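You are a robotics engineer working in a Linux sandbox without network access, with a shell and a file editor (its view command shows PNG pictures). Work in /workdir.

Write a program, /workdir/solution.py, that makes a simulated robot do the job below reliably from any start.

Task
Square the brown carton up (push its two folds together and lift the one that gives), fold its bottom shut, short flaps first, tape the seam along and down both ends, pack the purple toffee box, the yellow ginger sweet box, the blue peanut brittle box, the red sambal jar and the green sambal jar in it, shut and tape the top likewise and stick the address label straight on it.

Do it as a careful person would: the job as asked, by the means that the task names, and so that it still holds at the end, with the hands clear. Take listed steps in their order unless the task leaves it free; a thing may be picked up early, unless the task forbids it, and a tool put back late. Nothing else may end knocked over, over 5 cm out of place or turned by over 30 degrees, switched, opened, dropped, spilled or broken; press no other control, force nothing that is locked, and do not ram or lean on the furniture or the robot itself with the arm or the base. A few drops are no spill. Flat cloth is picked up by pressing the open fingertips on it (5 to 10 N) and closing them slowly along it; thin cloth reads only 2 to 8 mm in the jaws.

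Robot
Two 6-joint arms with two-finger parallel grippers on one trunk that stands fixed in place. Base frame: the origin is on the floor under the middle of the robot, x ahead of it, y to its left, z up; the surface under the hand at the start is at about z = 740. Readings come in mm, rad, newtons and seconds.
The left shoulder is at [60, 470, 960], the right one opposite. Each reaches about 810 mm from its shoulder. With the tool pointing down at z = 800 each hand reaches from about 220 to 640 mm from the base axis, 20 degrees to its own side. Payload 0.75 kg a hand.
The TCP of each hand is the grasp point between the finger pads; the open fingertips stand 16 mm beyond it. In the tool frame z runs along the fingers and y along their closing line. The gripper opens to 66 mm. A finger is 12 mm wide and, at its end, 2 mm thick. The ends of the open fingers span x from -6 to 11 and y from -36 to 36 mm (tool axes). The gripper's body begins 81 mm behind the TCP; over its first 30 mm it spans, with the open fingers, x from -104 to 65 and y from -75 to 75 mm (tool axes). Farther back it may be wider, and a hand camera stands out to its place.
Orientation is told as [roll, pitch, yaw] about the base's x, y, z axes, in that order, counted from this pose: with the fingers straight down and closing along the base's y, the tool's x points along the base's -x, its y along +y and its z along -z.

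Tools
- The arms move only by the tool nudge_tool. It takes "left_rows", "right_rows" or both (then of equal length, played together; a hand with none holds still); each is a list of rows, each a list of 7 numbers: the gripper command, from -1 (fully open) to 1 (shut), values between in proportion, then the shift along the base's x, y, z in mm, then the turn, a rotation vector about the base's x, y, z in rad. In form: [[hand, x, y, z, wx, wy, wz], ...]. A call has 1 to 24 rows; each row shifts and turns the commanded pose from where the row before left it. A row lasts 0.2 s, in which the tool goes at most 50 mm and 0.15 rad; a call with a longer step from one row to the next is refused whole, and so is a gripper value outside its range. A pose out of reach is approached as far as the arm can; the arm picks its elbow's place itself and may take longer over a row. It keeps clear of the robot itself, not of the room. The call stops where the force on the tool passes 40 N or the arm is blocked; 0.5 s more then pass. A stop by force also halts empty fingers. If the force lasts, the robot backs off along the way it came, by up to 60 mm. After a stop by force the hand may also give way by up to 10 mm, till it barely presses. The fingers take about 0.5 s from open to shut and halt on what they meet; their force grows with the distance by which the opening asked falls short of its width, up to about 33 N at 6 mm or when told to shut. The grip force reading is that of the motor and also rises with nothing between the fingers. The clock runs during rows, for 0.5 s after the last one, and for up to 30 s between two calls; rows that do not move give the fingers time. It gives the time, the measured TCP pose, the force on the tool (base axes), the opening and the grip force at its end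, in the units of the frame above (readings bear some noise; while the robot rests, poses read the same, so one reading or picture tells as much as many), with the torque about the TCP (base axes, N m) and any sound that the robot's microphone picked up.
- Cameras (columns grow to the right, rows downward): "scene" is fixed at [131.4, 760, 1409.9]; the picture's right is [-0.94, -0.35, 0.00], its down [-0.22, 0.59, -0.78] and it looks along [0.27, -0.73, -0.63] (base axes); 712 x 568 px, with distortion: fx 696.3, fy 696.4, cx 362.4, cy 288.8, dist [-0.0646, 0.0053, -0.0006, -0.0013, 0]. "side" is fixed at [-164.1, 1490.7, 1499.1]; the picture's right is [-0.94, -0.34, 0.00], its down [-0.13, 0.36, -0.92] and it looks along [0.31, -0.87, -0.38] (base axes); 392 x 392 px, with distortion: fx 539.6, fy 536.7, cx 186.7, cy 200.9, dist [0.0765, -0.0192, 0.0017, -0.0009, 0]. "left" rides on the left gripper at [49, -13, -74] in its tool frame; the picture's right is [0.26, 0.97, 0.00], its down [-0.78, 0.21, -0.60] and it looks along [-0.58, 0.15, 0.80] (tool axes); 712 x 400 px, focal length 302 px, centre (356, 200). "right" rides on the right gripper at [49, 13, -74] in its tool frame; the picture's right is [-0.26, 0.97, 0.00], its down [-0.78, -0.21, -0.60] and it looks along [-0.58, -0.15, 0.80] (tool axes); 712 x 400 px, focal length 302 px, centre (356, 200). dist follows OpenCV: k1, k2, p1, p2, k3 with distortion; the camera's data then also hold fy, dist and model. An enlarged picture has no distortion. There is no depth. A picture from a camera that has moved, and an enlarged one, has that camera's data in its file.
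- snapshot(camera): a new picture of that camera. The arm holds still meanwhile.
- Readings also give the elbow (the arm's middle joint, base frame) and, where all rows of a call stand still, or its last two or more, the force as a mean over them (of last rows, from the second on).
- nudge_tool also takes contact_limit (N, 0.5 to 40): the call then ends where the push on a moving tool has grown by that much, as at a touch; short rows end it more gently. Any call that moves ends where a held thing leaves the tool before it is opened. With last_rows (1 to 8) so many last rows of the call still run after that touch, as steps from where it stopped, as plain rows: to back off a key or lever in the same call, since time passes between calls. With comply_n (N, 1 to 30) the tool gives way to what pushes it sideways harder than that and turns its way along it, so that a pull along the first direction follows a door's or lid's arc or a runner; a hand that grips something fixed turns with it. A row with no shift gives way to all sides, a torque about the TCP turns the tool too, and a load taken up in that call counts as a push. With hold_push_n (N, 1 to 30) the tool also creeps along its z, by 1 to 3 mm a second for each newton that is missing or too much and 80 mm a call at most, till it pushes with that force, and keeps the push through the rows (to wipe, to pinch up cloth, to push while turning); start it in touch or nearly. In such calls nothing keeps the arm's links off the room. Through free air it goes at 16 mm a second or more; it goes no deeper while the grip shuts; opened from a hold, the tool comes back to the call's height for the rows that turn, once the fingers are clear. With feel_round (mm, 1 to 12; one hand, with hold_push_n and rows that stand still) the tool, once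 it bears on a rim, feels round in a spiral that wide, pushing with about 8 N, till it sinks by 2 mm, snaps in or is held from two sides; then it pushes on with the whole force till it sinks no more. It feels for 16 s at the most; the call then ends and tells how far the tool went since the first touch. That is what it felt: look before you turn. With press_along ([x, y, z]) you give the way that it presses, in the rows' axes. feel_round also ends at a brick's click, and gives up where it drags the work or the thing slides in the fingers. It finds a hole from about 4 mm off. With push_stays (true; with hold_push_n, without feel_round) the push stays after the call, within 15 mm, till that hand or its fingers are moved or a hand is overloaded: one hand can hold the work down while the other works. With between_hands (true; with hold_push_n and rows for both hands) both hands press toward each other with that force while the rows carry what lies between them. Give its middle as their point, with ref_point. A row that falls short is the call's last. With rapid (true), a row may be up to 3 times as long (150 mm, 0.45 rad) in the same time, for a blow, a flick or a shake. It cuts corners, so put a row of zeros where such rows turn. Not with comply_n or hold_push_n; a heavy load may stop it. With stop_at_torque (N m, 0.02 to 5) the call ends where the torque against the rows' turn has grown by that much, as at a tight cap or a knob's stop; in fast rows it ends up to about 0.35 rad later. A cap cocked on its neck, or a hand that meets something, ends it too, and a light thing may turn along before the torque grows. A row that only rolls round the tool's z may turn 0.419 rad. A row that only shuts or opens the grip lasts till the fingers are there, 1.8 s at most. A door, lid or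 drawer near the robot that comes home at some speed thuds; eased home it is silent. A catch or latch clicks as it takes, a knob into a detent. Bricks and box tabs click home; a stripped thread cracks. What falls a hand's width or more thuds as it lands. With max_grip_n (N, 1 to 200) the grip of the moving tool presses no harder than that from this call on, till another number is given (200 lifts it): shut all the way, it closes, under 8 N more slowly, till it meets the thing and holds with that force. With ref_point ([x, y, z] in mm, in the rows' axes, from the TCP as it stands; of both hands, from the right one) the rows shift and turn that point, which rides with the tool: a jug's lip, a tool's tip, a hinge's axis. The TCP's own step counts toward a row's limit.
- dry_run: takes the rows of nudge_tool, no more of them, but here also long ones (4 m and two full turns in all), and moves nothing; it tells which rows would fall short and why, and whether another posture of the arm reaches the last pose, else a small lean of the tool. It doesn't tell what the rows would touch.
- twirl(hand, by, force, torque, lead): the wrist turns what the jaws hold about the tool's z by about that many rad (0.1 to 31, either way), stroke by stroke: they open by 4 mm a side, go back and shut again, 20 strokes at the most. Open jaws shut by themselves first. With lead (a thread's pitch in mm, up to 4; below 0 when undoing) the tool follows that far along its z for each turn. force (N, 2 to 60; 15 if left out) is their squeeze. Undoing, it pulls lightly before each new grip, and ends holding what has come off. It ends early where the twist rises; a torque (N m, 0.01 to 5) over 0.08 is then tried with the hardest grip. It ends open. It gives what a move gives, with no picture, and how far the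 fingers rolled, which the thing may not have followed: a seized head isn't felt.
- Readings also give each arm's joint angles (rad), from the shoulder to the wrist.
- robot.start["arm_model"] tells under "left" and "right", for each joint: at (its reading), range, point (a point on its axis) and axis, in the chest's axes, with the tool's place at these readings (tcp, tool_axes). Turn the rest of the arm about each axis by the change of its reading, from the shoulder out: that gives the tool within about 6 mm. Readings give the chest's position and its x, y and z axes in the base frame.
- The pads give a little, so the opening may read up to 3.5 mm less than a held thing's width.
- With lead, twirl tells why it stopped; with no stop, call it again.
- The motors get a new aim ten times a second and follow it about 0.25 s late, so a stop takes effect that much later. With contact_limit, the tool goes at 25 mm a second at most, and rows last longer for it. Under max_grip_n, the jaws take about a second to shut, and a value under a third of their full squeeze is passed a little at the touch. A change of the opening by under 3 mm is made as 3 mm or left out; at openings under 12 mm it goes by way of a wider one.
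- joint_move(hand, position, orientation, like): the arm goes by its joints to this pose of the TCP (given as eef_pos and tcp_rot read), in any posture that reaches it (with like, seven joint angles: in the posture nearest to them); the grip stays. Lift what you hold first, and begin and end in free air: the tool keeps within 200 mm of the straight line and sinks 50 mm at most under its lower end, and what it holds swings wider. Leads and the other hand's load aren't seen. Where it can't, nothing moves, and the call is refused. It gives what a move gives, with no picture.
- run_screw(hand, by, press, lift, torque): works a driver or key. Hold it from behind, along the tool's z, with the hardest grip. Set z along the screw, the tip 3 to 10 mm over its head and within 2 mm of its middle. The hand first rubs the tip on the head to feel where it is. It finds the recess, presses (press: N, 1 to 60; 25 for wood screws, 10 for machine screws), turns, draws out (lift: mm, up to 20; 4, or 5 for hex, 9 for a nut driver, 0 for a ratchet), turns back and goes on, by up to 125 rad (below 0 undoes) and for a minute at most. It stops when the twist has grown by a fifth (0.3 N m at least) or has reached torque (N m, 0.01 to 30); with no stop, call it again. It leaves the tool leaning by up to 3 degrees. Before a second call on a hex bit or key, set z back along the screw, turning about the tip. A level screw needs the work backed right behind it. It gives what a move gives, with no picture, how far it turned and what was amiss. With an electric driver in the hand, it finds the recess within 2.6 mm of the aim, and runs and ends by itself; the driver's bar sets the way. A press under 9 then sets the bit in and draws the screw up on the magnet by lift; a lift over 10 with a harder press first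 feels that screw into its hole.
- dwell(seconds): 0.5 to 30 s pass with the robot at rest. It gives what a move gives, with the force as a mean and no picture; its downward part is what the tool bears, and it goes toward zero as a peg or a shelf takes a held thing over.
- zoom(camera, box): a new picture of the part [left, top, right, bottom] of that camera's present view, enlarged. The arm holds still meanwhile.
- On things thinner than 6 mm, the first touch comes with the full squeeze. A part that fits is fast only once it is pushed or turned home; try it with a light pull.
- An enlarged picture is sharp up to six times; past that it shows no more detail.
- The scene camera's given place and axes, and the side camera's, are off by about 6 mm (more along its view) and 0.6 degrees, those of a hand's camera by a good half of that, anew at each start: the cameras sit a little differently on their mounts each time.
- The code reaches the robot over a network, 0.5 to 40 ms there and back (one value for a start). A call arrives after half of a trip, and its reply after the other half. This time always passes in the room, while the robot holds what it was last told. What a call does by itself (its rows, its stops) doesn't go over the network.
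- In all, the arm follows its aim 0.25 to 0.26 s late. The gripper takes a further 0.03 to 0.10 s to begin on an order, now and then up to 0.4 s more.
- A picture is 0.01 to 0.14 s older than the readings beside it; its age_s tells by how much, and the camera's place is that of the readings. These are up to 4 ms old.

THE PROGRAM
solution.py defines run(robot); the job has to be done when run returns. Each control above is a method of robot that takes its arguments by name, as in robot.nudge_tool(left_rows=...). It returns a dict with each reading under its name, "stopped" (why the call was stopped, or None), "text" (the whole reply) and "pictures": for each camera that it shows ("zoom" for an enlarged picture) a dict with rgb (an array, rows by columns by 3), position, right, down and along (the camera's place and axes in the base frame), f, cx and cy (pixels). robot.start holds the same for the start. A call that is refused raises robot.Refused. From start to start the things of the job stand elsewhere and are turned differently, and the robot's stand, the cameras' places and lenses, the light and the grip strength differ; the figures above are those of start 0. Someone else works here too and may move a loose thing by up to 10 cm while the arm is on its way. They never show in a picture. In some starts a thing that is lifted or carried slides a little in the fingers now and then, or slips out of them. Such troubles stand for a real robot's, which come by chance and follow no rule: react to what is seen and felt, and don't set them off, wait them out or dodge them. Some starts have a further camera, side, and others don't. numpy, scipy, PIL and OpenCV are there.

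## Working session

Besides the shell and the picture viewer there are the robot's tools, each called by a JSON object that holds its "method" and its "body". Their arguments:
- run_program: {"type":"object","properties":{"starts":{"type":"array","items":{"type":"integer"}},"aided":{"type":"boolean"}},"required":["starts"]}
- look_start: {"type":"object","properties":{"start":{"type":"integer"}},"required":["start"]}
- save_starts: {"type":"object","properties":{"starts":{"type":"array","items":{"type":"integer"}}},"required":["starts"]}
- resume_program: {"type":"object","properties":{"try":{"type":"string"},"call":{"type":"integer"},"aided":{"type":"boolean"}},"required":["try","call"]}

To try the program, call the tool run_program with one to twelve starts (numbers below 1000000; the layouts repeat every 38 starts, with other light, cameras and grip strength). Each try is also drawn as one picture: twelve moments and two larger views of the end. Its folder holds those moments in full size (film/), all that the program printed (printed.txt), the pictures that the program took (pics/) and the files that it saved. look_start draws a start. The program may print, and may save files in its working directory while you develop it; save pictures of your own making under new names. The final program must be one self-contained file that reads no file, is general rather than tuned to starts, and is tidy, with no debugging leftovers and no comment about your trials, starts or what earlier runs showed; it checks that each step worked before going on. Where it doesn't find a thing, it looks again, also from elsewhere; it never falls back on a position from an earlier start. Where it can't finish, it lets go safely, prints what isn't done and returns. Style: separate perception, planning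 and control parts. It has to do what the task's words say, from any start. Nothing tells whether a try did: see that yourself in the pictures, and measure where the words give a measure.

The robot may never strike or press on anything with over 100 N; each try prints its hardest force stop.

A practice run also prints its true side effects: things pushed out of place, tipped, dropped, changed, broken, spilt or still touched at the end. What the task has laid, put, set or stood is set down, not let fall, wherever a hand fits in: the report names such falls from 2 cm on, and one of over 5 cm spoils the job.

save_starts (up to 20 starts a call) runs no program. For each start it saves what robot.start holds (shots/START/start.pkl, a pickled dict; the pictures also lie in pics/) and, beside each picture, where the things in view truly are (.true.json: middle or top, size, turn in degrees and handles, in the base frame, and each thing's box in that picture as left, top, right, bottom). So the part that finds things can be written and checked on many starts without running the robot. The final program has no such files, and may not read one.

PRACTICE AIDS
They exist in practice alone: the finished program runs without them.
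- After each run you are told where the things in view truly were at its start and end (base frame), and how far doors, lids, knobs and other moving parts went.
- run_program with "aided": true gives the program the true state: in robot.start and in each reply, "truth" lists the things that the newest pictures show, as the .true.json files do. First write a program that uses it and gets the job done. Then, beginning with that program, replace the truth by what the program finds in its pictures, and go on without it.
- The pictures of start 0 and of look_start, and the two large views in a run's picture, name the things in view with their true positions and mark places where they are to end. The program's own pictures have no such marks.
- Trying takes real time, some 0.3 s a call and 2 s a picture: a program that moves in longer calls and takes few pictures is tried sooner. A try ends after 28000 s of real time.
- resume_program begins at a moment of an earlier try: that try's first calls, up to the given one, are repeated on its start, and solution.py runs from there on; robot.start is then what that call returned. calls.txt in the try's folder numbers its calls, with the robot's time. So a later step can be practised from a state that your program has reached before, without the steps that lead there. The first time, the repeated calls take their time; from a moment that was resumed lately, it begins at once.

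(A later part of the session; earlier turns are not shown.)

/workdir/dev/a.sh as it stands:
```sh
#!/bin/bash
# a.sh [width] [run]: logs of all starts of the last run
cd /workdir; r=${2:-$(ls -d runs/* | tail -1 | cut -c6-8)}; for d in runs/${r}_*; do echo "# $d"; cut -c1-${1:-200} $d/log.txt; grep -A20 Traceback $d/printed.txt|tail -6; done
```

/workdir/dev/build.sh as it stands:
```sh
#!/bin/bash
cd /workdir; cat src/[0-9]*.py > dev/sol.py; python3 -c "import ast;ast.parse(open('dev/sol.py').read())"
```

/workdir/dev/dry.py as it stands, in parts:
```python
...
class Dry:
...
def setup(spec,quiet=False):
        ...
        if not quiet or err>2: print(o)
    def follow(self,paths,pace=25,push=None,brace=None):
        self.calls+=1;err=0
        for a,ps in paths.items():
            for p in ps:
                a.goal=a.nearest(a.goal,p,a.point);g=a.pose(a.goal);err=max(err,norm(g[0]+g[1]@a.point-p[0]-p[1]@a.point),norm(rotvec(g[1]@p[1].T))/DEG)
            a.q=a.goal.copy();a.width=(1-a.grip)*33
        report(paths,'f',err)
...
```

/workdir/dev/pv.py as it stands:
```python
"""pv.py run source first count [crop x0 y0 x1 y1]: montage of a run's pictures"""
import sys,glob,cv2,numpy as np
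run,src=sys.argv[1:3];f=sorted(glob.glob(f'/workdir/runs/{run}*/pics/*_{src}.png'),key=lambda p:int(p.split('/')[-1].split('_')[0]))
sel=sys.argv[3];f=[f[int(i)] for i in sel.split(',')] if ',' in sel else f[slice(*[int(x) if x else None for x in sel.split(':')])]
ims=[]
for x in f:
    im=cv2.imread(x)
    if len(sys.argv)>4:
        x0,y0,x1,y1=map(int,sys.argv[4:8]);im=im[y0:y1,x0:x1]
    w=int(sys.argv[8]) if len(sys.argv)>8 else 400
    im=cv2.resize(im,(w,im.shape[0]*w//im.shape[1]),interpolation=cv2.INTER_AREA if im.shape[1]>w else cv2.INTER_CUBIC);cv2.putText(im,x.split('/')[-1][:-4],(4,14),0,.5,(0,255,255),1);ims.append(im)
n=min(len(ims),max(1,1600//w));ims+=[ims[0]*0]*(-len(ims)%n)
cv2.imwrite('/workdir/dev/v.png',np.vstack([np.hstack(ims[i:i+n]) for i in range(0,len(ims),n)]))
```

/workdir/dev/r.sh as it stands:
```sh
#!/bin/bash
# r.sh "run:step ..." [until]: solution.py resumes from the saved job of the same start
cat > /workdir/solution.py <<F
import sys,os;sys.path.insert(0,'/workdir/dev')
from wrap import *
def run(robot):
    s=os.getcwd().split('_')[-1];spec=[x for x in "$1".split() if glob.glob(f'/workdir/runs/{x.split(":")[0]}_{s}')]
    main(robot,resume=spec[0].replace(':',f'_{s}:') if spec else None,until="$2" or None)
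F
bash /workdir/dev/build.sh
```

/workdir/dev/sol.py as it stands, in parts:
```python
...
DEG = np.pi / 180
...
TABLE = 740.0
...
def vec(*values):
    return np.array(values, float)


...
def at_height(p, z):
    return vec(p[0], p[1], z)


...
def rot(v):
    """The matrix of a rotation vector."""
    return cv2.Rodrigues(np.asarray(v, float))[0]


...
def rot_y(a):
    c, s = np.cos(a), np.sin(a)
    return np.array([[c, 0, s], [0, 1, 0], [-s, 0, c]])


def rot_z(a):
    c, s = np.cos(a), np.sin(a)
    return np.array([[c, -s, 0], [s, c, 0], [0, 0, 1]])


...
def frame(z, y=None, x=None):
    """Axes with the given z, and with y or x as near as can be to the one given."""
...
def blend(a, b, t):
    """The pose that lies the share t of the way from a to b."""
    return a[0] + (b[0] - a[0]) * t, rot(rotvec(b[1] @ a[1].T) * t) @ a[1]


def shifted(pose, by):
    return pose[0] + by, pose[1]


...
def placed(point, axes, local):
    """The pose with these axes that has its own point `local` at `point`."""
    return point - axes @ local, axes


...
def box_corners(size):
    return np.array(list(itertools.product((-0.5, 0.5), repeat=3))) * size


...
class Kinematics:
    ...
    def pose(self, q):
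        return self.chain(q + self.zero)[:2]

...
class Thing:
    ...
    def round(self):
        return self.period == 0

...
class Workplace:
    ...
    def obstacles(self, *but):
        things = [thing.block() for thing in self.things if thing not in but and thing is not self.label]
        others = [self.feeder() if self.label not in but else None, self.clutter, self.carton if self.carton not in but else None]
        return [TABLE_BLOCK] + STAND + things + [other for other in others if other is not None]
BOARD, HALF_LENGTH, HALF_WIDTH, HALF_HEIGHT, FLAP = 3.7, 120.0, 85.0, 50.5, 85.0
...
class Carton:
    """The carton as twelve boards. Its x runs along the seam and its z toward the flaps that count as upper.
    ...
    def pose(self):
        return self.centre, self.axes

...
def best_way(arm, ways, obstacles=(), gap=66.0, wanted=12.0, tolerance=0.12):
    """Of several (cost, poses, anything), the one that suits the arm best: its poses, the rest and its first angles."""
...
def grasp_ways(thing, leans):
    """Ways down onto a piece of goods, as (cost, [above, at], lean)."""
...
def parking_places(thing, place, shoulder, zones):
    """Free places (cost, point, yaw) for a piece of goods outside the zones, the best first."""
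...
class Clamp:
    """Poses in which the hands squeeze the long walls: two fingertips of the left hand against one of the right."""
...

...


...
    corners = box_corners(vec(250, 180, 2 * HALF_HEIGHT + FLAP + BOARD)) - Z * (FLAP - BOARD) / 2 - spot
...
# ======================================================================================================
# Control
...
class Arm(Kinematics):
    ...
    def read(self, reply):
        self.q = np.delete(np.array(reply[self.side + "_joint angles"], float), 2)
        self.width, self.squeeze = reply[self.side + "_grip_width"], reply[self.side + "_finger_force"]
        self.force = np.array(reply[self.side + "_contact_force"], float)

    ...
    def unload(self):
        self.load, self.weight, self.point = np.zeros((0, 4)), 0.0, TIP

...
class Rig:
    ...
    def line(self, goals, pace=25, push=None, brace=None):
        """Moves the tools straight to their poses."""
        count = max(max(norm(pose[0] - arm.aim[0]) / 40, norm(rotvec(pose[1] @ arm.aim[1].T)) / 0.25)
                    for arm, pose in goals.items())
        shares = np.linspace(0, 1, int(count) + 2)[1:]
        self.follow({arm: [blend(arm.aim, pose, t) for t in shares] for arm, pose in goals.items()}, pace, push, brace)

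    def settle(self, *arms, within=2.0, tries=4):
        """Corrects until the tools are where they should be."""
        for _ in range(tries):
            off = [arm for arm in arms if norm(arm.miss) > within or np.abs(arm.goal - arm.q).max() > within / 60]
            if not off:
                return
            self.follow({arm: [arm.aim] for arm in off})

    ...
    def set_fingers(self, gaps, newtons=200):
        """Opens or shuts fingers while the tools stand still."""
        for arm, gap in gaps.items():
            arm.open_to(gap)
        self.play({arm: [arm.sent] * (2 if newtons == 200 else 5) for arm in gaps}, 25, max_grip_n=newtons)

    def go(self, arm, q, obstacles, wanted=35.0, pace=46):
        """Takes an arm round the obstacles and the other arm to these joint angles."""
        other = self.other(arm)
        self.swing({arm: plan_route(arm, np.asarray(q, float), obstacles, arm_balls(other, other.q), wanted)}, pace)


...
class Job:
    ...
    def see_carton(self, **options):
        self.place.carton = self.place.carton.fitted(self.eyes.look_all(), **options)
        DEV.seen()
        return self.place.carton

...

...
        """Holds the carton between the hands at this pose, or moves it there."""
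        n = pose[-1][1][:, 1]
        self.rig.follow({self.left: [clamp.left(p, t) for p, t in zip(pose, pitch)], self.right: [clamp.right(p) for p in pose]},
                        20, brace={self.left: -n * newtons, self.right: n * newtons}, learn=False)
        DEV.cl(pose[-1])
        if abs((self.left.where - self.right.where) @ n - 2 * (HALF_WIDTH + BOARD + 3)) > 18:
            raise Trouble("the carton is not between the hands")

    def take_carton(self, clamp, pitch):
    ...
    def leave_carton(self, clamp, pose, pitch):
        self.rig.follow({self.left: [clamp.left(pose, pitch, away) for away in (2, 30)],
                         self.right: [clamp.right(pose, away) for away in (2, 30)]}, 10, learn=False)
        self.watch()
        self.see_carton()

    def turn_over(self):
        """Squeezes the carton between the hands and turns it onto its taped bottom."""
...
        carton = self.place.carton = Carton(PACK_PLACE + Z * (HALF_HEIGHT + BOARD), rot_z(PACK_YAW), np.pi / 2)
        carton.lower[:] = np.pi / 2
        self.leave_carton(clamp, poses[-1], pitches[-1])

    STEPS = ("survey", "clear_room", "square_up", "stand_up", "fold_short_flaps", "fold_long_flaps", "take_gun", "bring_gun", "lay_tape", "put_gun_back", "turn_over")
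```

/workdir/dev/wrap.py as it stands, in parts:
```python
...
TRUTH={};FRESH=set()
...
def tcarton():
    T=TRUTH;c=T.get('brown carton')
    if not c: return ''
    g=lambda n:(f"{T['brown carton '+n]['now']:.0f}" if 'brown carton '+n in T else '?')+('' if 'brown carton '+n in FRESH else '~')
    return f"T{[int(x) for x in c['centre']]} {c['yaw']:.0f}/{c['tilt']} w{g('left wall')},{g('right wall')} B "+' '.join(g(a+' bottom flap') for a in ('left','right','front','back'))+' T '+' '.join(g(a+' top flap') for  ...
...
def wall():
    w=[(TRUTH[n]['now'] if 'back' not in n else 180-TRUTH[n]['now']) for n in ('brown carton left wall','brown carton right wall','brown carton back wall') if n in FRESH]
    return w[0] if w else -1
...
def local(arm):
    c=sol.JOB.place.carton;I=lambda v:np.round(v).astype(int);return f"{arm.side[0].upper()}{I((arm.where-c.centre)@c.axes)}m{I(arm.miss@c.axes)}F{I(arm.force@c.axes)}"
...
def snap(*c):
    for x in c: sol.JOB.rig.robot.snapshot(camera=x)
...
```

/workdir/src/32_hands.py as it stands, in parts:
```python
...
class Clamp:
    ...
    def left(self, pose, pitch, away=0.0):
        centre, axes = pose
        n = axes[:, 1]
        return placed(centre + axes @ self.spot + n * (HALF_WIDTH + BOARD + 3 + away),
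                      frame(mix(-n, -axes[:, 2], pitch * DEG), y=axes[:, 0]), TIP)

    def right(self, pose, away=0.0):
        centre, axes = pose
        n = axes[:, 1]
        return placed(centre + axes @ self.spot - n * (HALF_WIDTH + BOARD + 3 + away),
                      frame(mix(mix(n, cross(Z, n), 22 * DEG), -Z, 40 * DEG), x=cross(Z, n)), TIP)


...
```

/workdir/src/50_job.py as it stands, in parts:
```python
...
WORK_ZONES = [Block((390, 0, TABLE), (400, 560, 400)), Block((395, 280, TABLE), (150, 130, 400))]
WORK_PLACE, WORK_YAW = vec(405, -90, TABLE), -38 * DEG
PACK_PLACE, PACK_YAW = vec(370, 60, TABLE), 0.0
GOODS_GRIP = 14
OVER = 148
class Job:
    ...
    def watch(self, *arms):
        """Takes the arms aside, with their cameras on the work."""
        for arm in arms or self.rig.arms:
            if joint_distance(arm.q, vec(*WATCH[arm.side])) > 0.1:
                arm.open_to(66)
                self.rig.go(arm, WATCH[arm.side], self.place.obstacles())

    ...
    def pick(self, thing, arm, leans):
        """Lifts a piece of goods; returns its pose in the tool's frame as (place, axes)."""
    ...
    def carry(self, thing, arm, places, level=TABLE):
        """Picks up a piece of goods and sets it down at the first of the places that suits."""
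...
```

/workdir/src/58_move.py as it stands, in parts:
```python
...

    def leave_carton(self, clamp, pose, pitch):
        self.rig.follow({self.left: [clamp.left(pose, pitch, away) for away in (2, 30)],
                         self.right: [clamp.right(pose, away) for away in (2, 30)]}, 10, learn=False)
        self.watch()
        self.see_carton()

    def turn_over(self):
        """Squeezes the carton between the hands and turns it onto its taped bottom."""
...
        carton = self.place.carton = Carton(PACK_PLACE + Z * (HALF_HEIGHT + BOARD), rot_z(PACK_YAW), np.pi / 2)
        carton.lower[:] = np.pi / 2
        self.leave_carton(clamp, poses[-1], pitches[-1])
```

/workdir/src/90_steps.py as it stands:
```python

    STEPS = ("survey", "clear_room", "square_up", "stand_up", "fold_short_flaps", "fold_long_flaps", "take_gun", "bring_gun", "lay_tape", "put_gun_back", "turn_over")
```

{"method": "resume_program", "body": {"try": "080_start26", "call": 296, "aided": true}}

```text
start 26: the program ran to its end; ended at 414 s after 36 calls; force stops 0; side effects: none; picture: runs/083_start26/film.png
truly, at the start (base frame, mm): brown carton middle [465.0, 85.0, 742.0], turned -90.0 degrees; purple toffee box middle [489.0, 298.0, 756.0], turned -166.0 degrees; brown carton inside top [420.0, 85.0, 828.0], turned -90.0 degrees; yellow ginger sweet box middle [442.0, 471.0, 755.0], turned 134.0 degrees; blue peanut brittle box middle [679.0, 365.0, 757.0], turned 179.0 degrees; red sambal jar middle [332.0, 299.0, 770.0], turned 37.0 degrees; green sambal jar middle [319.0, 446.0, 770.0], turned -176.0 degrees; address label middle [685.0, -250.0, 815.0], turned -90.0 degrees; brown carton back bottom flap middle [371.0, -85.0, 752.0],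 turned to 0.0 degrees (shut 90.0, open 0.0); brown carton front bottom flap middle [371.0, 85.0, 742.0], turned to 0.0 degrees (shut 90.0, open 0.0); brown carton left bottom flap middle [375.0, 120.0, 749.0], turned to 0.0 degrees (shut 90.0, open 0.0); brown carton back wall middle [465.0, -85.0, 752.0], turned to 178.0 degrees (shut 90.0, open 0.0); brown carton left wall middle [465.0, 120.0, 749.0], turned to 2.0 degrees (shut 90.0, open 0.0); brown carton back top flap middle [559.0, -85.0, 752.0], turned to 0.0 degrees (shut 90.0, open 0.0); brown carton front top flap middle [559.0, 85.0, 742.0], turned to 0.0 degrees (shut 90.0, open 0.0); brown carton left top flap middle [555.0, 120.0, 749.0], turned to 0.0 degrees (shut 90.0, open 0.0)
truly, at the end (base frame, mm): brown carton middle [395.0, -34.0, 792.0], turned 180.0 degrees; purple toffee box middle [542.0, 531.0, 756.0], turned -90.0 degrees; brown carton inside top [396.0, 53.0, 748.0], turned 180.0 degrees; yellow ginger sweet box middle [442.0, 471.0, 755.0], turned 134.0 degrees; blue peanut brittle box middle [679.0, 365.0, 757.0], turned 179.0 degrees; red sambal jar middle [528.0, 396.0, 770.0], turned 15.0 degrees; green sambal jar middle [319.0, 446.0, 770.0], turned -176.0 degrees; address label middle [685.0, -250.0, 815.0], turned -90.0 degrees; red tape gun middle [472.0, -370.0, 769.0], turned 2.0 degrees; brown carton back top flap middle [391.0, 138.0, 886.0], turned to 1.5 degrees (shut 90.0, open 0.0)
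truly, parts that move: brown carton back bottom flap turns from 90 (shut) to 0 (open) degrees: 0 at the start, 0 to 90.3 on the way, 90.2 at the end; brown carton front bottom flap turns from 90 (shut) to 0 (open) degrees: 0 at the start, 0 to 90.3 on the way, 90.2 at the end; brown carton left bottom flap turns from 90 (shut) to 0 (open) degrees: 0 at the start, 0 to 90.9 on the way, 90 at the end; brown carton back wall turns from 90 (shut) to 0 (open) degrees: 178 at the start, 92 to 178 on the way, 92 at the end; brown carton left wall turns from 90 (shut) to 0 (open) degrees: 2 at the start, 2 to 88 on the way, 88 at the end; brown carton back top flap turns from 90 (shut) to 0 (open) degrees: 0 at the start, 0 to 4.4 on the way, 1.5 at the end; brown carton front top flap turns from 90 (shut) to 0 (open) degrees: 0 at the start, 0 to 0.7 on the way, 0.7 at the end; brown carton left top flap turns from 90 (shut) to 0 (open) degrees: 0 at the start, 0 to 0 on the way, 0 at the end
```

```bash
cd /workdir; bash dev/a.sh 170
```

```text
# runs/083_start26
  err [-4 -1  0] rot [0 0 0] L [-73  93 -28] [ -5  93 -29] R [-36 -88 -25] F [ 3 12 -1] [ -8 -11   3]
  err [ -4  -1 -12] rot [-4  5  0] L [-72  93 -24] [ -4  93 -21] R [-36 -88 -27] F [ 6  8 -2] [-6 -8 -1]
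  err [ -3  -5 -12] rot [-3  8 -1] L [-74  93 -31] [ -6  94 -23] R [-36 -87 -28] F [ 4 10 -2] [-5 -9 -2]
  err [-56   7 -39] rot [ -6 -61   2] L [11 94 64] [41 95  4] R [ 19 -86  32] F [ 7  6 -2] [ -5 -10   0]
  err [-40  -3 -18] rot [-1 82 -3] L [-27  93 -67] [-16  94   0] R [-19 -85 -35] F [4 8 0] [ -3 -10  -2]
  err [-17  -8  -1] rot [ 3 56  0] L [-28  91 -69] [ 10  93 -12] R [-20 -86 -36] F [2 7 0] [-2 -9 -1]
  err [-14  -7   6] rot [ 4 56  1] L [-27  91 -66] [ 11  93 -10] R [-19 -86 -37] F [ 3  7 -2] [ -3 -11  -1]
  err [-8 -6 14] rot [ 7 56  2] L [-27  93 -65] [12 95 -9] R [-18 -86 -35] F [ 3  8 -3] [ 0 -9  2]
  err [ 32  -6 -11] rot [ 2 -6  1] L [-49  95 -40] [ 18  94 -47] R [-17 -86 -43] F [-1 10  0] [  0 -10   1]
  err [ 26  -7 -17] rot [ 3 -5  0] L [-53  96 -40] [ 14  96 -46] R [-17 -86 -41] F [-2 11  1] [  0 -10   1]
  err [26 -8 -2] rot [0 0 0] L [-53  95 -45] [ 15  94 -44] R [-19 -86 -36] F [-9 22 22] [  0 -15   6]
  err [ 28 -10   4] rot [0 0 0] L [-53  96 -44] [ 15  95 -44] R [-19 -86 -30] F [-10  22  26] [  0 -13   4]
   M[390  54 794] yaw2 cor90 up[0 0 0 0] lo[90 90 90 90] sh0.98 | T[395, -34, 792] 180/90 w88~,88~ B 90~ 90~ 90~ 90~ T 0~ 0~ 1~ 2
== turn_over call 332 sim 414 real 82 T[395, -34, 792] 180/90 w88~,88~ B 90~ 90~ 90~ 90~ T 0~ 0~ 1~ 2
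```

```bash
cd /workdir; python3 - <<'E'
s=open('src/32_hands.py').read()
a=s.index('def turning_over')
s=s[:a]+'''def sliding(carton, place, yaw):
    """Poses of the carton on its way over the table to a place."""
    end = at_height(place, carton.centre[2]), rot_z(yaw)
    return [blend(carton.pose, end, t) for t in np.linspace(0, 1, 7)[1:]]


def turning_over(pose, spot):
    """Poses of the carton, each with the angle turned, while its near end goes up and over."""
    corners = box_corners(vec(250, 180, 2 * HALF_HEIGHT + FLAP + BOARD)) - Z * (FLAP - BOARD) / 2 - spot
    for t in np.linspace(0, 1, 17)[1:]:
        angle = np.interp(t, (1 / 8, 7 / 8), (0, np.pi))
        axes = pose[1] @ rot_y(angle)
        height = TABLE - (corners @ axes.T)[:, 2].min() + np.interp(t, (0, 1 / 8, 7 / 8, 1), (0, 30, 30, 0))
        yield placed(at_height(pose[0] + axes[:, 0] * spot[0], height), axes, spot), angle
'''
open('src/32_hands.py','w').write(s)
s=open('src/58_move.py').read()
s=s.replace("def squeeze(self, clamp, pose, pitch):","def squeeze(self, clamp, pose, pitch, newtons=8):").replace("SQUEEZE","newtons")
a=s.index('        clamp = Clamp(-40')
s=s[:a]+'''        clamp = Clamp(-22, -16)
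        way = sliding(self.place.carton, PACK_PLACE, PACK_YAW)
        poses, angles = zip(*turning_over(way[-1], clamp.spot))
        pitches = np.interp(angles, (0, np.pi), (40, -32))
        self.take_carton(clamp, 45)
        self.squeeze(clamp, way[:3], [45] * 3)
        self.squeeze(clamp, way[3:], [43, 41, 40])
        self.squeeze(clamp, way[-1:], [40], 16)
        for k in range(0, 16, 2):
            self.squeeze(clamp, poses[k:k + 2], pitches[k:k + 2], 16)
        self.squeeze(clamp, [shifted(poses[-1], -Z * 3)], pitches[-1:])
        carton = self.place.carton = Carton(PACK_PLACE + Z * (HALF_HEIGHT + BOARD), rot_z(PACK_YAW), np.pi / 2)
        carton.lower[:] = np.pi / 2
        self.leave_carton(clamp, poses[-1], pitches[-1])
'''
open('src/58_move.py','w').write(s)
s=open('src/50_job.py').read()
s=s.replace("GOODS_GRIP, SQUEEZE = 14, 8","GOODS_GRIP = 14")
open('src/50_job.py','w').write(s)
E
bash dev/r.sh "080:put_gun_back"; grep -c "def sliding" dev/sol.py
```

```text
1
```

{"method": "resume_program", "body": {"try": "080_start26", "call": 296, "aided": true}}

```text
start 26: the program ran to its end; ended at 417 s after 39 calls; force stops 0; side effects: none; picture: runs/084_start26/film.png
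truly, at the start (base frame, mm): brown carton middle [465.0, 85.0, 742.0], turned -90.0 degrees; purple toffee box middle [489.0, 298.0, 756.0], turned -166.0 degrees; brown carton inside top [420.0, 85.0, 828.0], turned -90.0 degrees; yellow ginger sweet box middle [442.0, 471.0, 755.0], turned 134.0 degrees; blue peanut brittle box middle [679.0, 365.0, 757.0], turned 179.0 degrees; red sambal jar middle [332.0, 299.0, 770.0], turned 37.0 degrees; green sambal jar middle [319.0, 446.0, 770.0], turned -176.0 degrees; address label middle [685.0, -250.0, 815.0], turned -90.0 degrees; brown carton back bottom flap middle [371.0, -85.0, 752.0], turned to 0.0 degrees (shut 90.0, open 0.0); brown carton front bottom flap middle [371.0, 85.0, 742.0], turned to 0.0 degrees (shut 90.0, open 0.0); brown carton left bottom flap middle [375.0, 120.0, 749.0], turned to 0.0 degrees (shut 90.0, open 0.0); brown carton back wall middle [465.0, -85.0, 752.0], turned to 178.0 degrees (shut 90.0, open 0.0); brown carton left wall middle [465.0, 120.0, 749.0], turned to 2.0 degrees (shut 90.0, open 0.0); brown carton back top flap middle [559.0, -85.0, 752.0], turned to 0.0 degrees (shut 90.0, open 0.0); brown carton front top flap middle [559.0, 85.0, 742.0], turned to 0.0 degrees (shut 90.0, open 0.0); brown carton left top flap middle [555.0, 120.0, 749.0], turned to 0.0 degrees (shut 90.0, open 0.0)
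truly, at the end (base frame, mm): brown carton middle [388.0, -31.0, 792.0], turned 180.0 degrees; purple toffee box middle [542.0, 531.0, 756.0], turned -90.0 degrees; brown carton inside top [389.0, 55.0, 748.0], turned 180.0 degrees; yellow ginger sweet box middle [442.0, 471.0, 755.0], turned 134.0 degrees; blue peanut brittle box middle [679.0, 365.0, 757.0], turned 179.0 degrees; red sambal jar middle [528.0, 396.0, 770.0], turned 15.0 degrees; green sambal jar middle [319.0, 446.0, 770.0], turned -176.0 degrees; address label middle [685.0, -250.0, 815.0], turned -90.0 degrees; red tape gun middle [472.0, -370.0, 769.0], turned 2.0 degrees; brown carton back top flap middle [383.0, 141.0, 886.0], turned to 1.2 degrees (shut 90.0, open 0.0)
truly, parts that move: brown carton back bottom flap turns from 90 (shut) to 0 (open) degrees: 0 at the start, 0 to 90.3 on the way, 90.2 at the end; brown carton front bottom flap turns from 90 (shut) to 0 (open) degrees: 0 at the start, 0 to 90.3 on the way, 90.2 at the end; brown carton left bottom flap turns from 90 (shut) to 0 (open) degrees: 0 at the start, 0 to 90.9 on the way, 90 at the end; brown carton back wall turns from 90 (shut) to 0 (open) degrees: 178 at the start, 92.1 to 178 on the way, 92.1 at the end; brown carton left wall turns from 90 (shut) to 0 (open) degrees: 2 at the start, 2 to 87.9 on the way, 87.9 at the end; brown carton back top flap turns from 90 (shut) to 0 (open) degrees: 0 at the start, 0 to 1.5 on the way, 1.2 at the end; brown carton front top flap turns from 90 (shut) to 0 (open) degrees: 0 at the start, 0 to 0.7 on the way, 0.7 at the end; brown carton left top flap turns from 90 (shut) to 0 (open) degrees: 0 at the start, 0 to 0 on the way, 0 at the end
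```

```bash
cd /workdir; bash dev/a.sh 170
```

```text
# runs/084_start26
  err [-5 -3  2] rot [0 0 0] L [-56  93 -28] [ 12  93 -30] R [-19 -87 -18] F [11  5 -1] [ -8 -10   1]
  ?
  err [-4 -4  3] rot [-2  0 -1] L [-55  94 -23] [ 13  95 -24] R [-18 -87 -18] F [3 7 0] [ -2 -10   0]
  err [-5 -3  4] rot [-2  0  0] L [-54  94 -24] [ 14  95 -25] R [-18 -86 -19] F [ 2 20 -2] [ -2 -22   1]
  ?
  err [ -6  -3 -22] rot [ 2 74  2] L [-18  93 -57] [ 2 94  8] R [ -8 -86 -26] F [-2 22  1] [ -1 -21  -4]
  err [-9 -3 -8] rot [ 3 63  2] L [-20  92 -55] [11 92  5] R [ -6 -86 -25] F [ 1 20  2] [ -3 -22  -4]
  err [-9 -2  3] rot [ 2 63  0] L [-17  92 -53] [14 92  7] R [ -3 -86 -22] F [ 1 19  3] [  0 -19  -3]
  err [-10   1   6] rot [ 5 63  3] L [-18  93 -51] [13 93  9] R [ -3 -86 -19] F [ 5 18  0] [ -5 -20  -2]
  err [-5  2 11] rot [ 6 60  3] L [-20  94 -46] [15 94 12] R [ -3 -87 -16] F [ 1 20 -3] [ -3 -20   2]
  err [ 5 -4  1] rot [ 3 17 -2] L [-53  95 -44] [ 12  95 -24] R [ -3 -85 -18] F [-1 23  8] [ -3 -23   0]
  err [18 -3  1] rot [ 1 -1 -1] L [-44  95 -17] [ 24  95 -18] R [ -2 -86 -20] F [ 0 20  1] [ -1 -20   1]
  err [19 -3  1] rot [0 0 0] L [-39  95 -15] [ 29  95 -15] R [ -2 -86 -20] F [-2 10  1] [ -1 -10   2]
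   M[383  57 794] yaw4 cor90 up[0 0 0 0] lo[90 90 90 90] sh0.98 | T[388, -31, 792] 180/90 w88~,88~ B 90~ 90~ 90~ 90~ T 0~ 0~ 1~ 1
== turn_over call 335 sim 417 real 88 T[388, -31, 792] 180/90 w88~,88~ B 90~ 90~ 90~ 90~ T 0~ 0~ 1~ 1
```

```bash
cd /workdir; python3 dev/pv.py 084 scene 2:12 280 20 620 400 320; cat runs/084_start26/calls.txt | sed -n '303,325p' | tr '\n' ';'
```

```text
303 385.4 s nudge_tool;304 385.4 s snapshot;305 387.4 s nudge_tool;306 387.4 s snapshot;307 389.2 s nudge_tool;308 389.2 s snapshot;309 390.1 s nudge_tool;310 390.2 s snapshot;311 391.1 s nudge_tool;312 391.1 s snapshot;313 392.9 s nudge_tool;314 392.9 s snapshot;315 394.6 s nudge_tool;316 394.7 s snapshot;317 396.4 s nudge_tool;318 396.4 s snapshot;319 398.2 s nudge_tool;320 398.2 s snapshot;321 400.0 s nudge_tool;322 400.0 s snapshot;323 401.8 s nudge_tool;324 401.8 s snapshot;325 402.7 s nudge_tool;
```

View /workdir/dev/v.png

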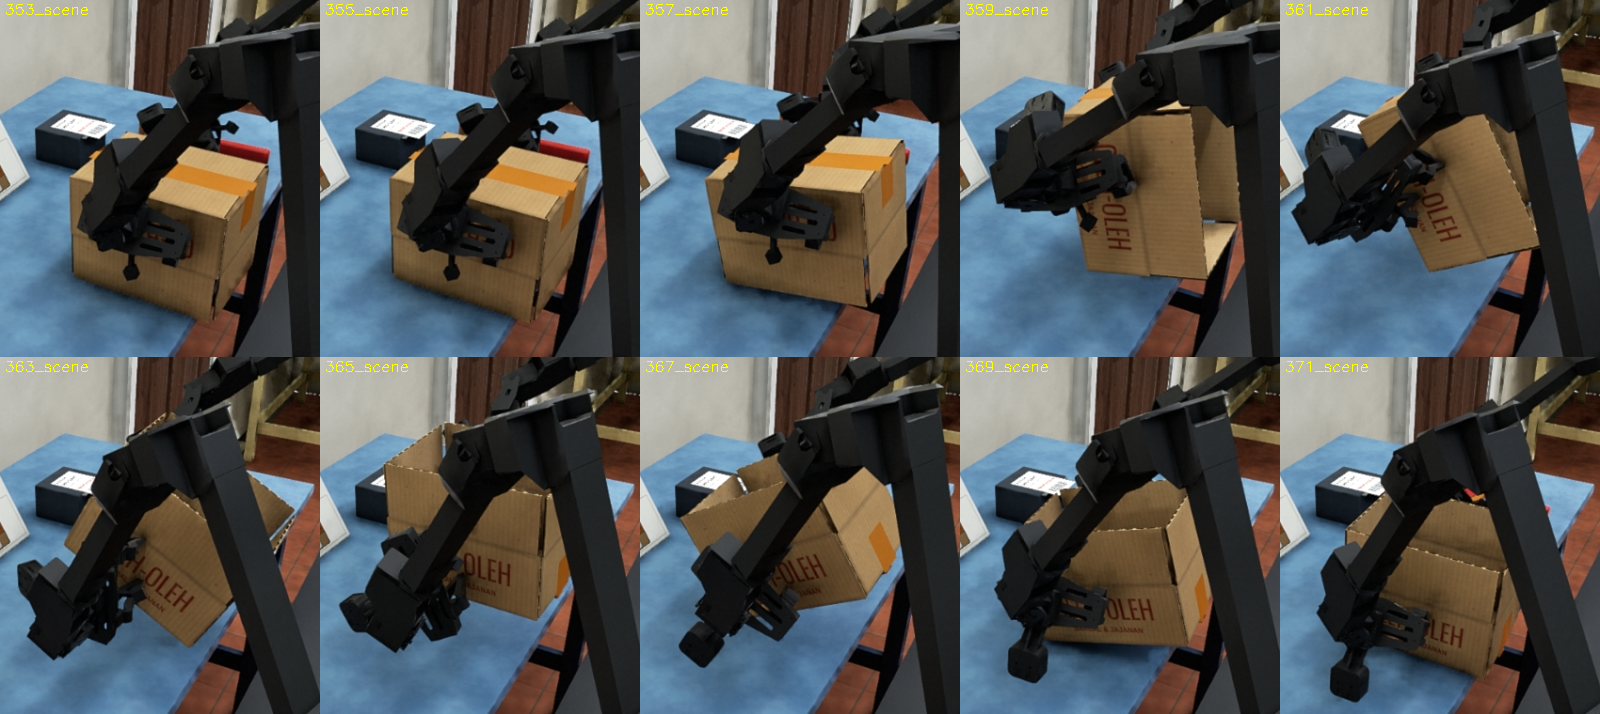

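```bash
cd /workdir; python3 - <<'E'
s=open('src/32_hands.py').read()
s=s.replace("frame(mix(-n, -axes[:, 2], pitch * DEG), y=axes[:, 0]), TIP)","frame(mix(-n, -axes[:, 2], pitch * DEG), y=-axes[:, 0]), TIP)")
s=s.replace("axes = pose[1] @ rot_y(angle)","axes = pose[1] @ rot_y(-angle)").replace("while its near end goes","while its far end goes")
s=s.replace("at_height(pose[0] + axes[:, 0] * spot[0], height)","at_height(pose[0], height)")
open('src/32_hands.py','w').write(s)
s=open('src/58_move.py').read()
a=s.index('    def leave_carton')
s=s[:a]+'''    def leave_carton(self, clamp, pose, pitch):
        self.rig.follow({self.left: [clamp.left(pose, pitch, away) for away in (2, 25)],
                         self.right: [clamp.right(pose, away) for away in (2, 25)]}, 10, learn=False)

    def slide_carton(self, place, yaw, up):
        """Slides the carton over the table between the hands."""
        clamp, carton = Clamp(-45, up), self.place.carton
        way = sliding(carton, place, yaw)
        self.take_carton(clamp, 42)
        for part in (way[:3], way[3:]):
            self.squeeze(clamp, part, [42] * 3)
        carton.centre, carton.axes = way[-1]
        self.leave_carton(clamp, way[-1], 42)

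    def turn_over(self):
        """Squeezes the carton between the hands, about its centre of weight, and turns it onto its taped bottom."""
        self.slide_carton(PACK_PLACE, PACK_YAW, -14)
        clamp = Clamp(0, -14)
        poses, angles = zip(*turning_over(self.place.carton.pose, clamp.spot))
        pitches = np.interp(angles, (0, 2.2, np.pi), (28, 5, -18))
        self.take_carton(clamp, pitches[0])
        for k in range(0, 16, 2):
            self.squeeze(clamp, poses[k:k + 2], pitches[k:k + 2], 13)
        self.squeeze(clamp, [shifted(poses[-1], -Z * 3)], pitches[-1:])
        carton = self.place.carton = Carton(PACK_PLACE + Z * (HALF_HEIGHT + BOARD), rot_z(PACK_YAW), np.pi / 2)
        carton.lower[:] = np.pi / 2
        self.leave_carton(clamp, poses[-1], pitches[-1])
        self.watch()
        self.see_carton(reach=20)
'''
open('src/58_move.py','w').write(s)
E
bash dev/r.sh "080:put_gun_back"; cd dev; python3 - <<'E' | cut -c1-140
from dry import *
j=setup('080_start26:put_gun_back');j.turn_over()
E
```

```text
s2 l q[33 55 49 50 82 74] mg0.20 body63 link166 st137 ob185 apart337
s2 r q[ 39   6 142 110  29 -33] mg0.55 body63 link204 st112 ob459 apart230Traceback (most recent call last):
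  File "<stdin>", line 2, in <module>
  File "/workdir/dev/sol.py", line 1686, in turn_over
    self.slide_carton(PACK_PLACE, PACK_YAW, -14)
    ~~~~~~~~~~~~~~~~~^^^^^^^^^^^^^^^^^^^^^^^^^^^
  File "/workdir/dev/sol.py", line 1678, in slide_carton
    self.take_carton(clamp, 42)
    ~~~~~~~~~~~~~~~~^^^^^^^^^^^
  File "/workdir/dev/sol.py", line 1667, in take_carton
    rig.follow({left: [clamp.left(pose, pitch)], right: [clamp.right(pose)]}, 10, learn=False)
    ~~~~~~~~~~^^^^^^^^^^^^^^^^^^^^^^^^^^^^^^^^^^^^^^^^^^^^^^^^^^^^^^^^^^^^^^^^^^^^^^^^^^^^^^^^
TypeError: setup.<locals>.follow() got an unexpected keyword argument 'learn'
```

{"method": "resume_program", "body": {"try": "080_start26", "call": 296, "aided": true}}

```text
start 26: the program ran to its end; ended at 418 s after 41 calls; force stops 0; side effects: none; picture: runs/085_start26/film.png
truly, at the start (base frame, mm): brown carton middle [465.0, 85.0, 742.0], turned -90.0 degrees; purple toffee box middle [489.0, 298.0, 756.0], turned -166.0 degrees; brown carton inside top [420.0, 85.0, 828.0], turned -90.0 degrees; yellow ginger sweet box middle [442.0, 471.0, 755.0], turned 134.0 degrees; blue peanut brittle box middle [679.0, 365.0, 757.0], turned 179.0 degrees; red sambal jar middle [332.0, 299.0, 770.0], turned 37.0 degrees; green sambal jar middle [319.0, 446.0, 770.0], turned -176.0 degrees; address label middle [685.0, -250.0, 815.0], turned -90.0 degrees; brown carton back bottom flap middle [371.0, -85.0, 752.0], turned to 0.0 degrees (shut 90.0, open 0.0); brown carton front bottom flap middle [371.0, 85.0, 742.0], turned to 0.0 degrees (shut 90.0, open 0.0); brown carton left bottom flap middle [375.0, 120.0, 749.0], turned to 0.0 degrees (shut 90.0, open 0.0); brown carton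 back wall middle [465.0, -85.0, 752.0], turned to 178.0 degrees (shut 90.0, open 0.0); brown carton left wall middle [465.0, 120.0, 749.0], turned to 2.0 degrees (shut 90.0, open 0.0); brown carton back top flap middle [559.0, -85.0, 752.0], turned to 0.0 degrees (shut 90.0, open 0.0); brown carton front top flap middle [559.0, 85.0, 742.0], turned to 0.0 degrees (shut 90.0, open 0.0); brown carton left top flap middle [555.0, 120.0, 749.0], turned to 0.0 degrees (shut 90.0, open 0.0)
truly, at the end (base frame, mm): brown carton middle [390.0, -30.0, 792.0], turned 180.0 degrees; purple toffee box middle [542.0, 531.0, 756.0], turned -90.0 degrees; brown carton inside top [391.0, 57.0, 748.0], turned 180.0 degrees; yellow ginger sweet box middle [442.0, 471.0, 755.0], turned 134.0 degrees; blue peanut brittle box middle [679.0, 365.0, 757.0], turned 179.0 degrees; red sambal jar middle [528.0, 396.0, 770.0], turned 15.0 degrees; green sambal jar middle [319.0, 446.0, 770.0], turned -176.0 degrees; address label middle [685.0, -250.0, 815.0], turned -90.0 degrees; red tape gun middle [472.0, -370.0, 769.0], turned 2.0 degrees; brown carton back top flap middle [386.0, 143.0, 886.0], turned to 0.9 degrees (shut 90.0, open 0.0)
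truly, parts that move: brown carton back bottom flap turns from 90 (shut) to 0 (open) degrees: 0 at the start, 0 to 90.3 on the way, 90.2 at the end; brown carton front bottom flap turns from 90 (shut) to 0 (open) degrees: 0 at the start, 0 to 90.3 on the way, 90.2 at the end; brown carton left bottom flap turns from 90 (shut) to 0 (open) degrees: 0 at the start, 0 to 90.9 on the way, 90 at the end; brown carton back wall turns from 90 (shut) to 0 (open) degrees: 178 at the start, 92.1 to 178 on the way, 92.1 at the end; brown carton left wall turns from 90 (shut) to 0 (open) degrees: 2 at the start, 2 to 87.9 on the way, 87.9 at the end; brown carton back top flap turns from 90 (shut) to 0 (open) degrees: 0 at the start, 0 to 0.9 on the way, 0.9 at the end; brown carton front top flap turns from 90 (shut) to 0 (open) degrees: 0 at the start, 0 to 0.4 on the way, 0.4 at the end; brown carton left top flap turns from 90 (shut) to 0 (open) degrees: 0 at the start, 0 to 0 on the way, -0 at the end
```

```bash
cd /workdir; bash dev/a.sh 170
```

```text
# runs/085_start26
  err [-3 -1  0] rot [0 0 0] L [ -9  95 -15] [-77  94 -15] R [-42 -88 -14] F [8 9 0] [ -8 -12   1]
  ?
  err [-3 -5  3] rot [-1  0  0] L [ -5  96 -20] [-73  96 -18] R [-41 -86 -16] F [ 3  8 -2] [ -2 -12   0]
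  ?
  ?
  ?
  ?
  ?
  ?
  err [19 -3 -4] rot [ 4 -1  1] L [ 53  92 -14] [-15  93 -13] R [ 19 -85 -11] F [-1 17  0] [  0 -16   1]
  err [24 -2  3] rot [ 2 -1  0] L [ 54  93 -17] [-14  94 -16] R [ 21 -85 -15] F [ 1 16  0] [  0 -16   1]
  err [23 -1  3] rot [ 2 -1  0] L [ 55  92 -17] [-13  93 -15] R [ 20 -86 -14] F [-1 18  1] [  0 -18   0]
  err [23 -2  4] rot [ 1 -1  0] L [ 54  93 -15] [-14  93 -15] R [ 20 -86 -14] F [-2 12  3] [  1 -11   0]
   M[385  59 794] yaw2 cor90 up[0 0 0 0] lo[90 90 90 90] sh0.98 | T[390, -30, 792] 180/90 w88~,88~ B 90~ 90~ 90~ 90~ T -0~ 0~ 0~ 1
== turn_over call 337 sim 418 real 90 T[390, -30, 792] 180/90 w88~,88~ B 90~ 90~ 90~ 90~ T -0~ 0~ 0~ 1
```

```bash
cd /workdir; sed -i 's/def follow(self,paths,pace=25,push=None,brace=None):/def follow(self,paths,pace=25,push=None,brace=None,learn=True):/' dev/dry.py
python3 - <<'E'
s=open('src/32_hands.py').read()
s=s.replace("(0, 30, 30, 0)","(0, 35, 35, 0)")
s+='''

FLOOR = TABLE + 2 * BOARD
SLOTS = {"purple": (54, 42, 22, 12), "yellow": (58, -42, 22, 14), "blue": (-58, 44, 23, 14),
         "red": (-20, -22, 10, 0), "green": (-82, -22, 10, 20)}


def packing_way(carton, thing, held):
    """Tool poses above and in the carton that put a held piece of goods at its place.

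    The hand is too wide to come down upright beside a wall. So it leans toward the middle, along the seam by the
    way it has taken the thing and across it by tilting the thing, which rocks back when it is let go.
    """
    along, across, tilt, _ = SLOTS[thing.name.split()[0]]
    s, tilt = carton.axes[:, 0], tilt * DEG
    axes = rot_z(carton.yaw) @ held[1].T
    axes = axes if axes[:, 0] @ s * along > 0 else rot_z(np.pi) @ axes
    height = (thing.size[1] * np.sin(tilt) + thing.size[2] * np.cos(tilt)) / 2
    at = placed(at_height(carton.at(along, across, 0), FLOOR + height), rot(s * tilt * np.sign(across)) @ axes,
                held[0] + held[1][:, 2] * thing.size[2] / 2)
    return [shifted(at, Z * lift) for lift in (205, 110, 25, 0)]
'''
open('src/32_hands.py','w').write(s)
s=open('src/50_job.py').read()
s=s.replace("vec(370, 60, TABLE), 0.0","vec(370, 70, TABLE), 0.0")
open('src/50_job.py','w').write(s)
s=open('src/90_steps.py').read()
s=s.replace('"turn_over")','"turn_over", "pack")')
open('src/90_steps.py','w').write(s)
E
cat > src/60_pack.py <<'E'

    def pack(self):
        """Puts the goods into the carton one by one."""
        for thing in self.place.goods:
            self.pack_one(thing)

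    def pack_one(self, thing):
        rig, left, place = self.rig, self.left, self.place
        leans = [((SLOTS[thing.name.split()[0]][3] + more) * DEG, abs(more) / 10) for more in (0, -4, 5)]
        try:
            best_way(left, grasp_ways(thing, leans), place.obstacles(thing)[1:], tolerance=0.05)
        except Trouble:
            self.carry(thing, left, parking_places(thing, place, left.shoulder, WORK_ZONES))
        held = self.pick(thing, left, leans)
        way = packing_way(place.carton, thing, held)
        rig.go(left, best_way(left, [(0, way, None)])[2], place.obstacles(thing), 15)
        rig.settle(left, within=3, tries=2)
        DEV.pk('above', thing)
        rig.line({left: way[1]})
        rig.line({left: way[2]}, 20)
        rig.settle(left, within=3, tries=1)
        DEV.pk('low', thing)
        rig.line({left: way[3]}, 8)
        DEV.pk('at', thing)
        rig.set_fingers({left: thing.size[1] + 12})
        left.unload()
        out = shifted(way[3], -way[3][1][:, 2] * 22)
        rig.follow({left: [out, shifted(out, Z * 20)]}, 10, learn=False)
        rig.line({left: shifted(out, Z * 170)}, 35)
        thing.place, thing.yaw, thing.level = at_height(way[3][0], FLOOR), place.carton.yaw, FLOOR
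        DEV.pk('out', thing)
E
cat >> dev/wrap.py <<'E'
def pk(tag,thing):
    j=sol.JOB;snap('left' if tag=='out' else 'scene');T=TRUTH[thing.name];c=j.place.carton;I=lambda v:np.round(v).astype(int)
    print(' ',thing.name[:4],tag,local(j.left),f'w{j.left.width:.0f}',I((vec(*T['centre'])-c.centre)@c.axes),T['yaw'],T['tilt'],'' if thing.name in FRESH else '~',tcarton().split(' w')[0])
E
bash dev/r.sh "085:turn_over"; cd dev; python3 - <<'E' | cut -c1-110
from dry import *
j=setup('085_start26:turn_over');j.fake=47;j.pack()
E
```

```text
s1 l q[ -3  32  85 -12  61 -88] mg0.61 body248 link324 st184 ob61 apart851
f l q[ -3  36  87 -13  55 -87] mg0.54 body248 link313 st178 ob23 apart853
f l q[ -3  41  88 -14  50 -85] mg0.46 body248 link303 st170 ob4 apart855
f l q[ -3  32  85 -12  61 -88] mg0.61 body248 link324 st184 ob60 apart851
s2 l q[  53   48   33  -22  107 -135] mg0.15 body104 link163 st149 ob237 apart427
f l q[  53   48   51  -21   91 -128] mg0.33 body23 link118 st148 ob236 apart448
f l q[  53   54   56  -21   80 -124] mg0.23 body7 link58 st135 ob224 apart475
f l q[  53   56   56  -21   78 -123] mg0.19 body7 link40 st129 ob219 apart482
f l q[  54   54   54  -21   83 -124] mg0.23 body7 link69 st135 ob226 apart463
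f l q[  54   49   34  -22  105 -133] mg0.17 body87 link155 st147 ob236 apart422
s2 l q[  4  22 104  -9  64 -38] mg0.79 body217 link288 st199 ob63 apart834
f l q[  4  26 105  -9  58 -37] mg0.71 body217 link274 st192 ob25 apart838
f l q[  4  32 106 -10  51 -35] mg0.61 body217 link262 st183 ob3 apart839
f l q[  4  22 104  -9  64 -38] mg0.79 body217 link288 st199 ob62 apart834
s3 l q[  49   31   64    4   58 -129] mg0.64 body103 link197 st184 ob174 apart441
f l q[  49   35   75    5   43 -130] mg0.56 body22 link118 st176 ob86 apart474
f l q[  49   43   79    6   31 -132] mg0.43 body7 link44 st161 ob29 apart500
f l q[  49   45   79    6   28 -132] mg0.38 body7 link22 st155 ob23 apart509
f l q[  48   39   82    6   31 -132] mg0.48 body7 link58 st167 ob20 apart501
f l q[  48   29   70    4   54 -130] mg0.67 body86 link186 st187 ob163 apart452
s2 l q[  10   54   45   -1   65 -172] mg0.00 body199 link226 st146 ob58 apart811
f l q[  10   56   48   -1   60 -172] mg0.00 body199 link213 st141 ob21 apart816
f l q[  10   60   49   -1   55 -172] mg0.01 body199 link202 st133 ob5 apart822
f l q[  10   54   45   -1   65 -172] mg0.00 body199 link226 st146 ob57 apart811
s2 l q[ 55  43  43   1 119  58] mg0.06 body102 link177 st160 ob174 apart428
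f l q[ 55  45  57   1 103  58] mg0.35 body23 link122 st149 ob82 apart449
f l q[55 51 62  1 92 58] mg0.27 body6 link61 st141 ob12 apart471
f l q[55 54 62  1 89 58] mg0.23 body6 link43 st135 ob8 apart478
f l q[55 52 57  1 96 58] mg0.26 body8 link70 st138 ob54 apart460
f l q[ 55  46  40   1 119  58] mg0.07 body85 link161 st153 ob172 apart422
s3 l q[  9  30  88   1  60 142] mg0.53 body187 link253 st187 ob31 apart820
f l q[  9  32  89   1  57 142] mg0.53 body186 link245 st184 ob12 apart823
f l q[  9  37  91   1  51 142] mg0.53 body186 link229 st177 ob-7 apart827
f l q[  9  28  87   1  63 142] mg0.53 body189 link263 st190 ob51 apart816
s3 l q[53 30 59  7 81 53] mg0.61 body137 link224 st186 ob177 apart434
f l q[53 32 73  8 65 51] mg0.61 body47 link148 st181 ob86 apart459
f l q[53 39 79  9 53 49] mg0.49 body5 link76 st168 ob15 apart482
f l q[53 41 79  9 49 49] mg0.45 body5 link55 st163 ob5 apart491
f l q[52 37 79  8 54 49] mg0.53 body7 link90 st172 ob32 apart481
f l q[52 29 63  7 78 52] mg0.67 body123 link215 st187 ob182 apart441
s2 l q[  4   9 125   3  64   1] mg0.85 body225 link298 st171 ob34 apart829
f l q[  4  12 126   3  60   1] mg0.83 body225 link291 st166 ob16 apart830
f l q[  4  20 127   3  52   1] mg0.82 body225 link277 st149 ob2 apart834
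f l q[  4   7 124   3  68   1] mg0.87 body227 link306 st172 ob52 apart828
s2 l q[52 31 59 23 92 51] mg0.54 body131 link215 st183 ob152 apart437
f l q[52 34 72 24 77 45] mg0.57 body42 link137 st151 ob61 apart455
f l q[52 41 77 25 66 40] mg0.46 body-2 link66 st144 ob6 apart480
f l q[52 43 78 26 63 39] mg0.41 body-2 link45 st142 ob6 apart489
f l q[51 40 76 25 68 40] mg0.48 body6 link78 st165 ob32 apart479
f l q[51 31 61 23 90 50] mg0.57 body116 link202 st183 ob161 apart444
```

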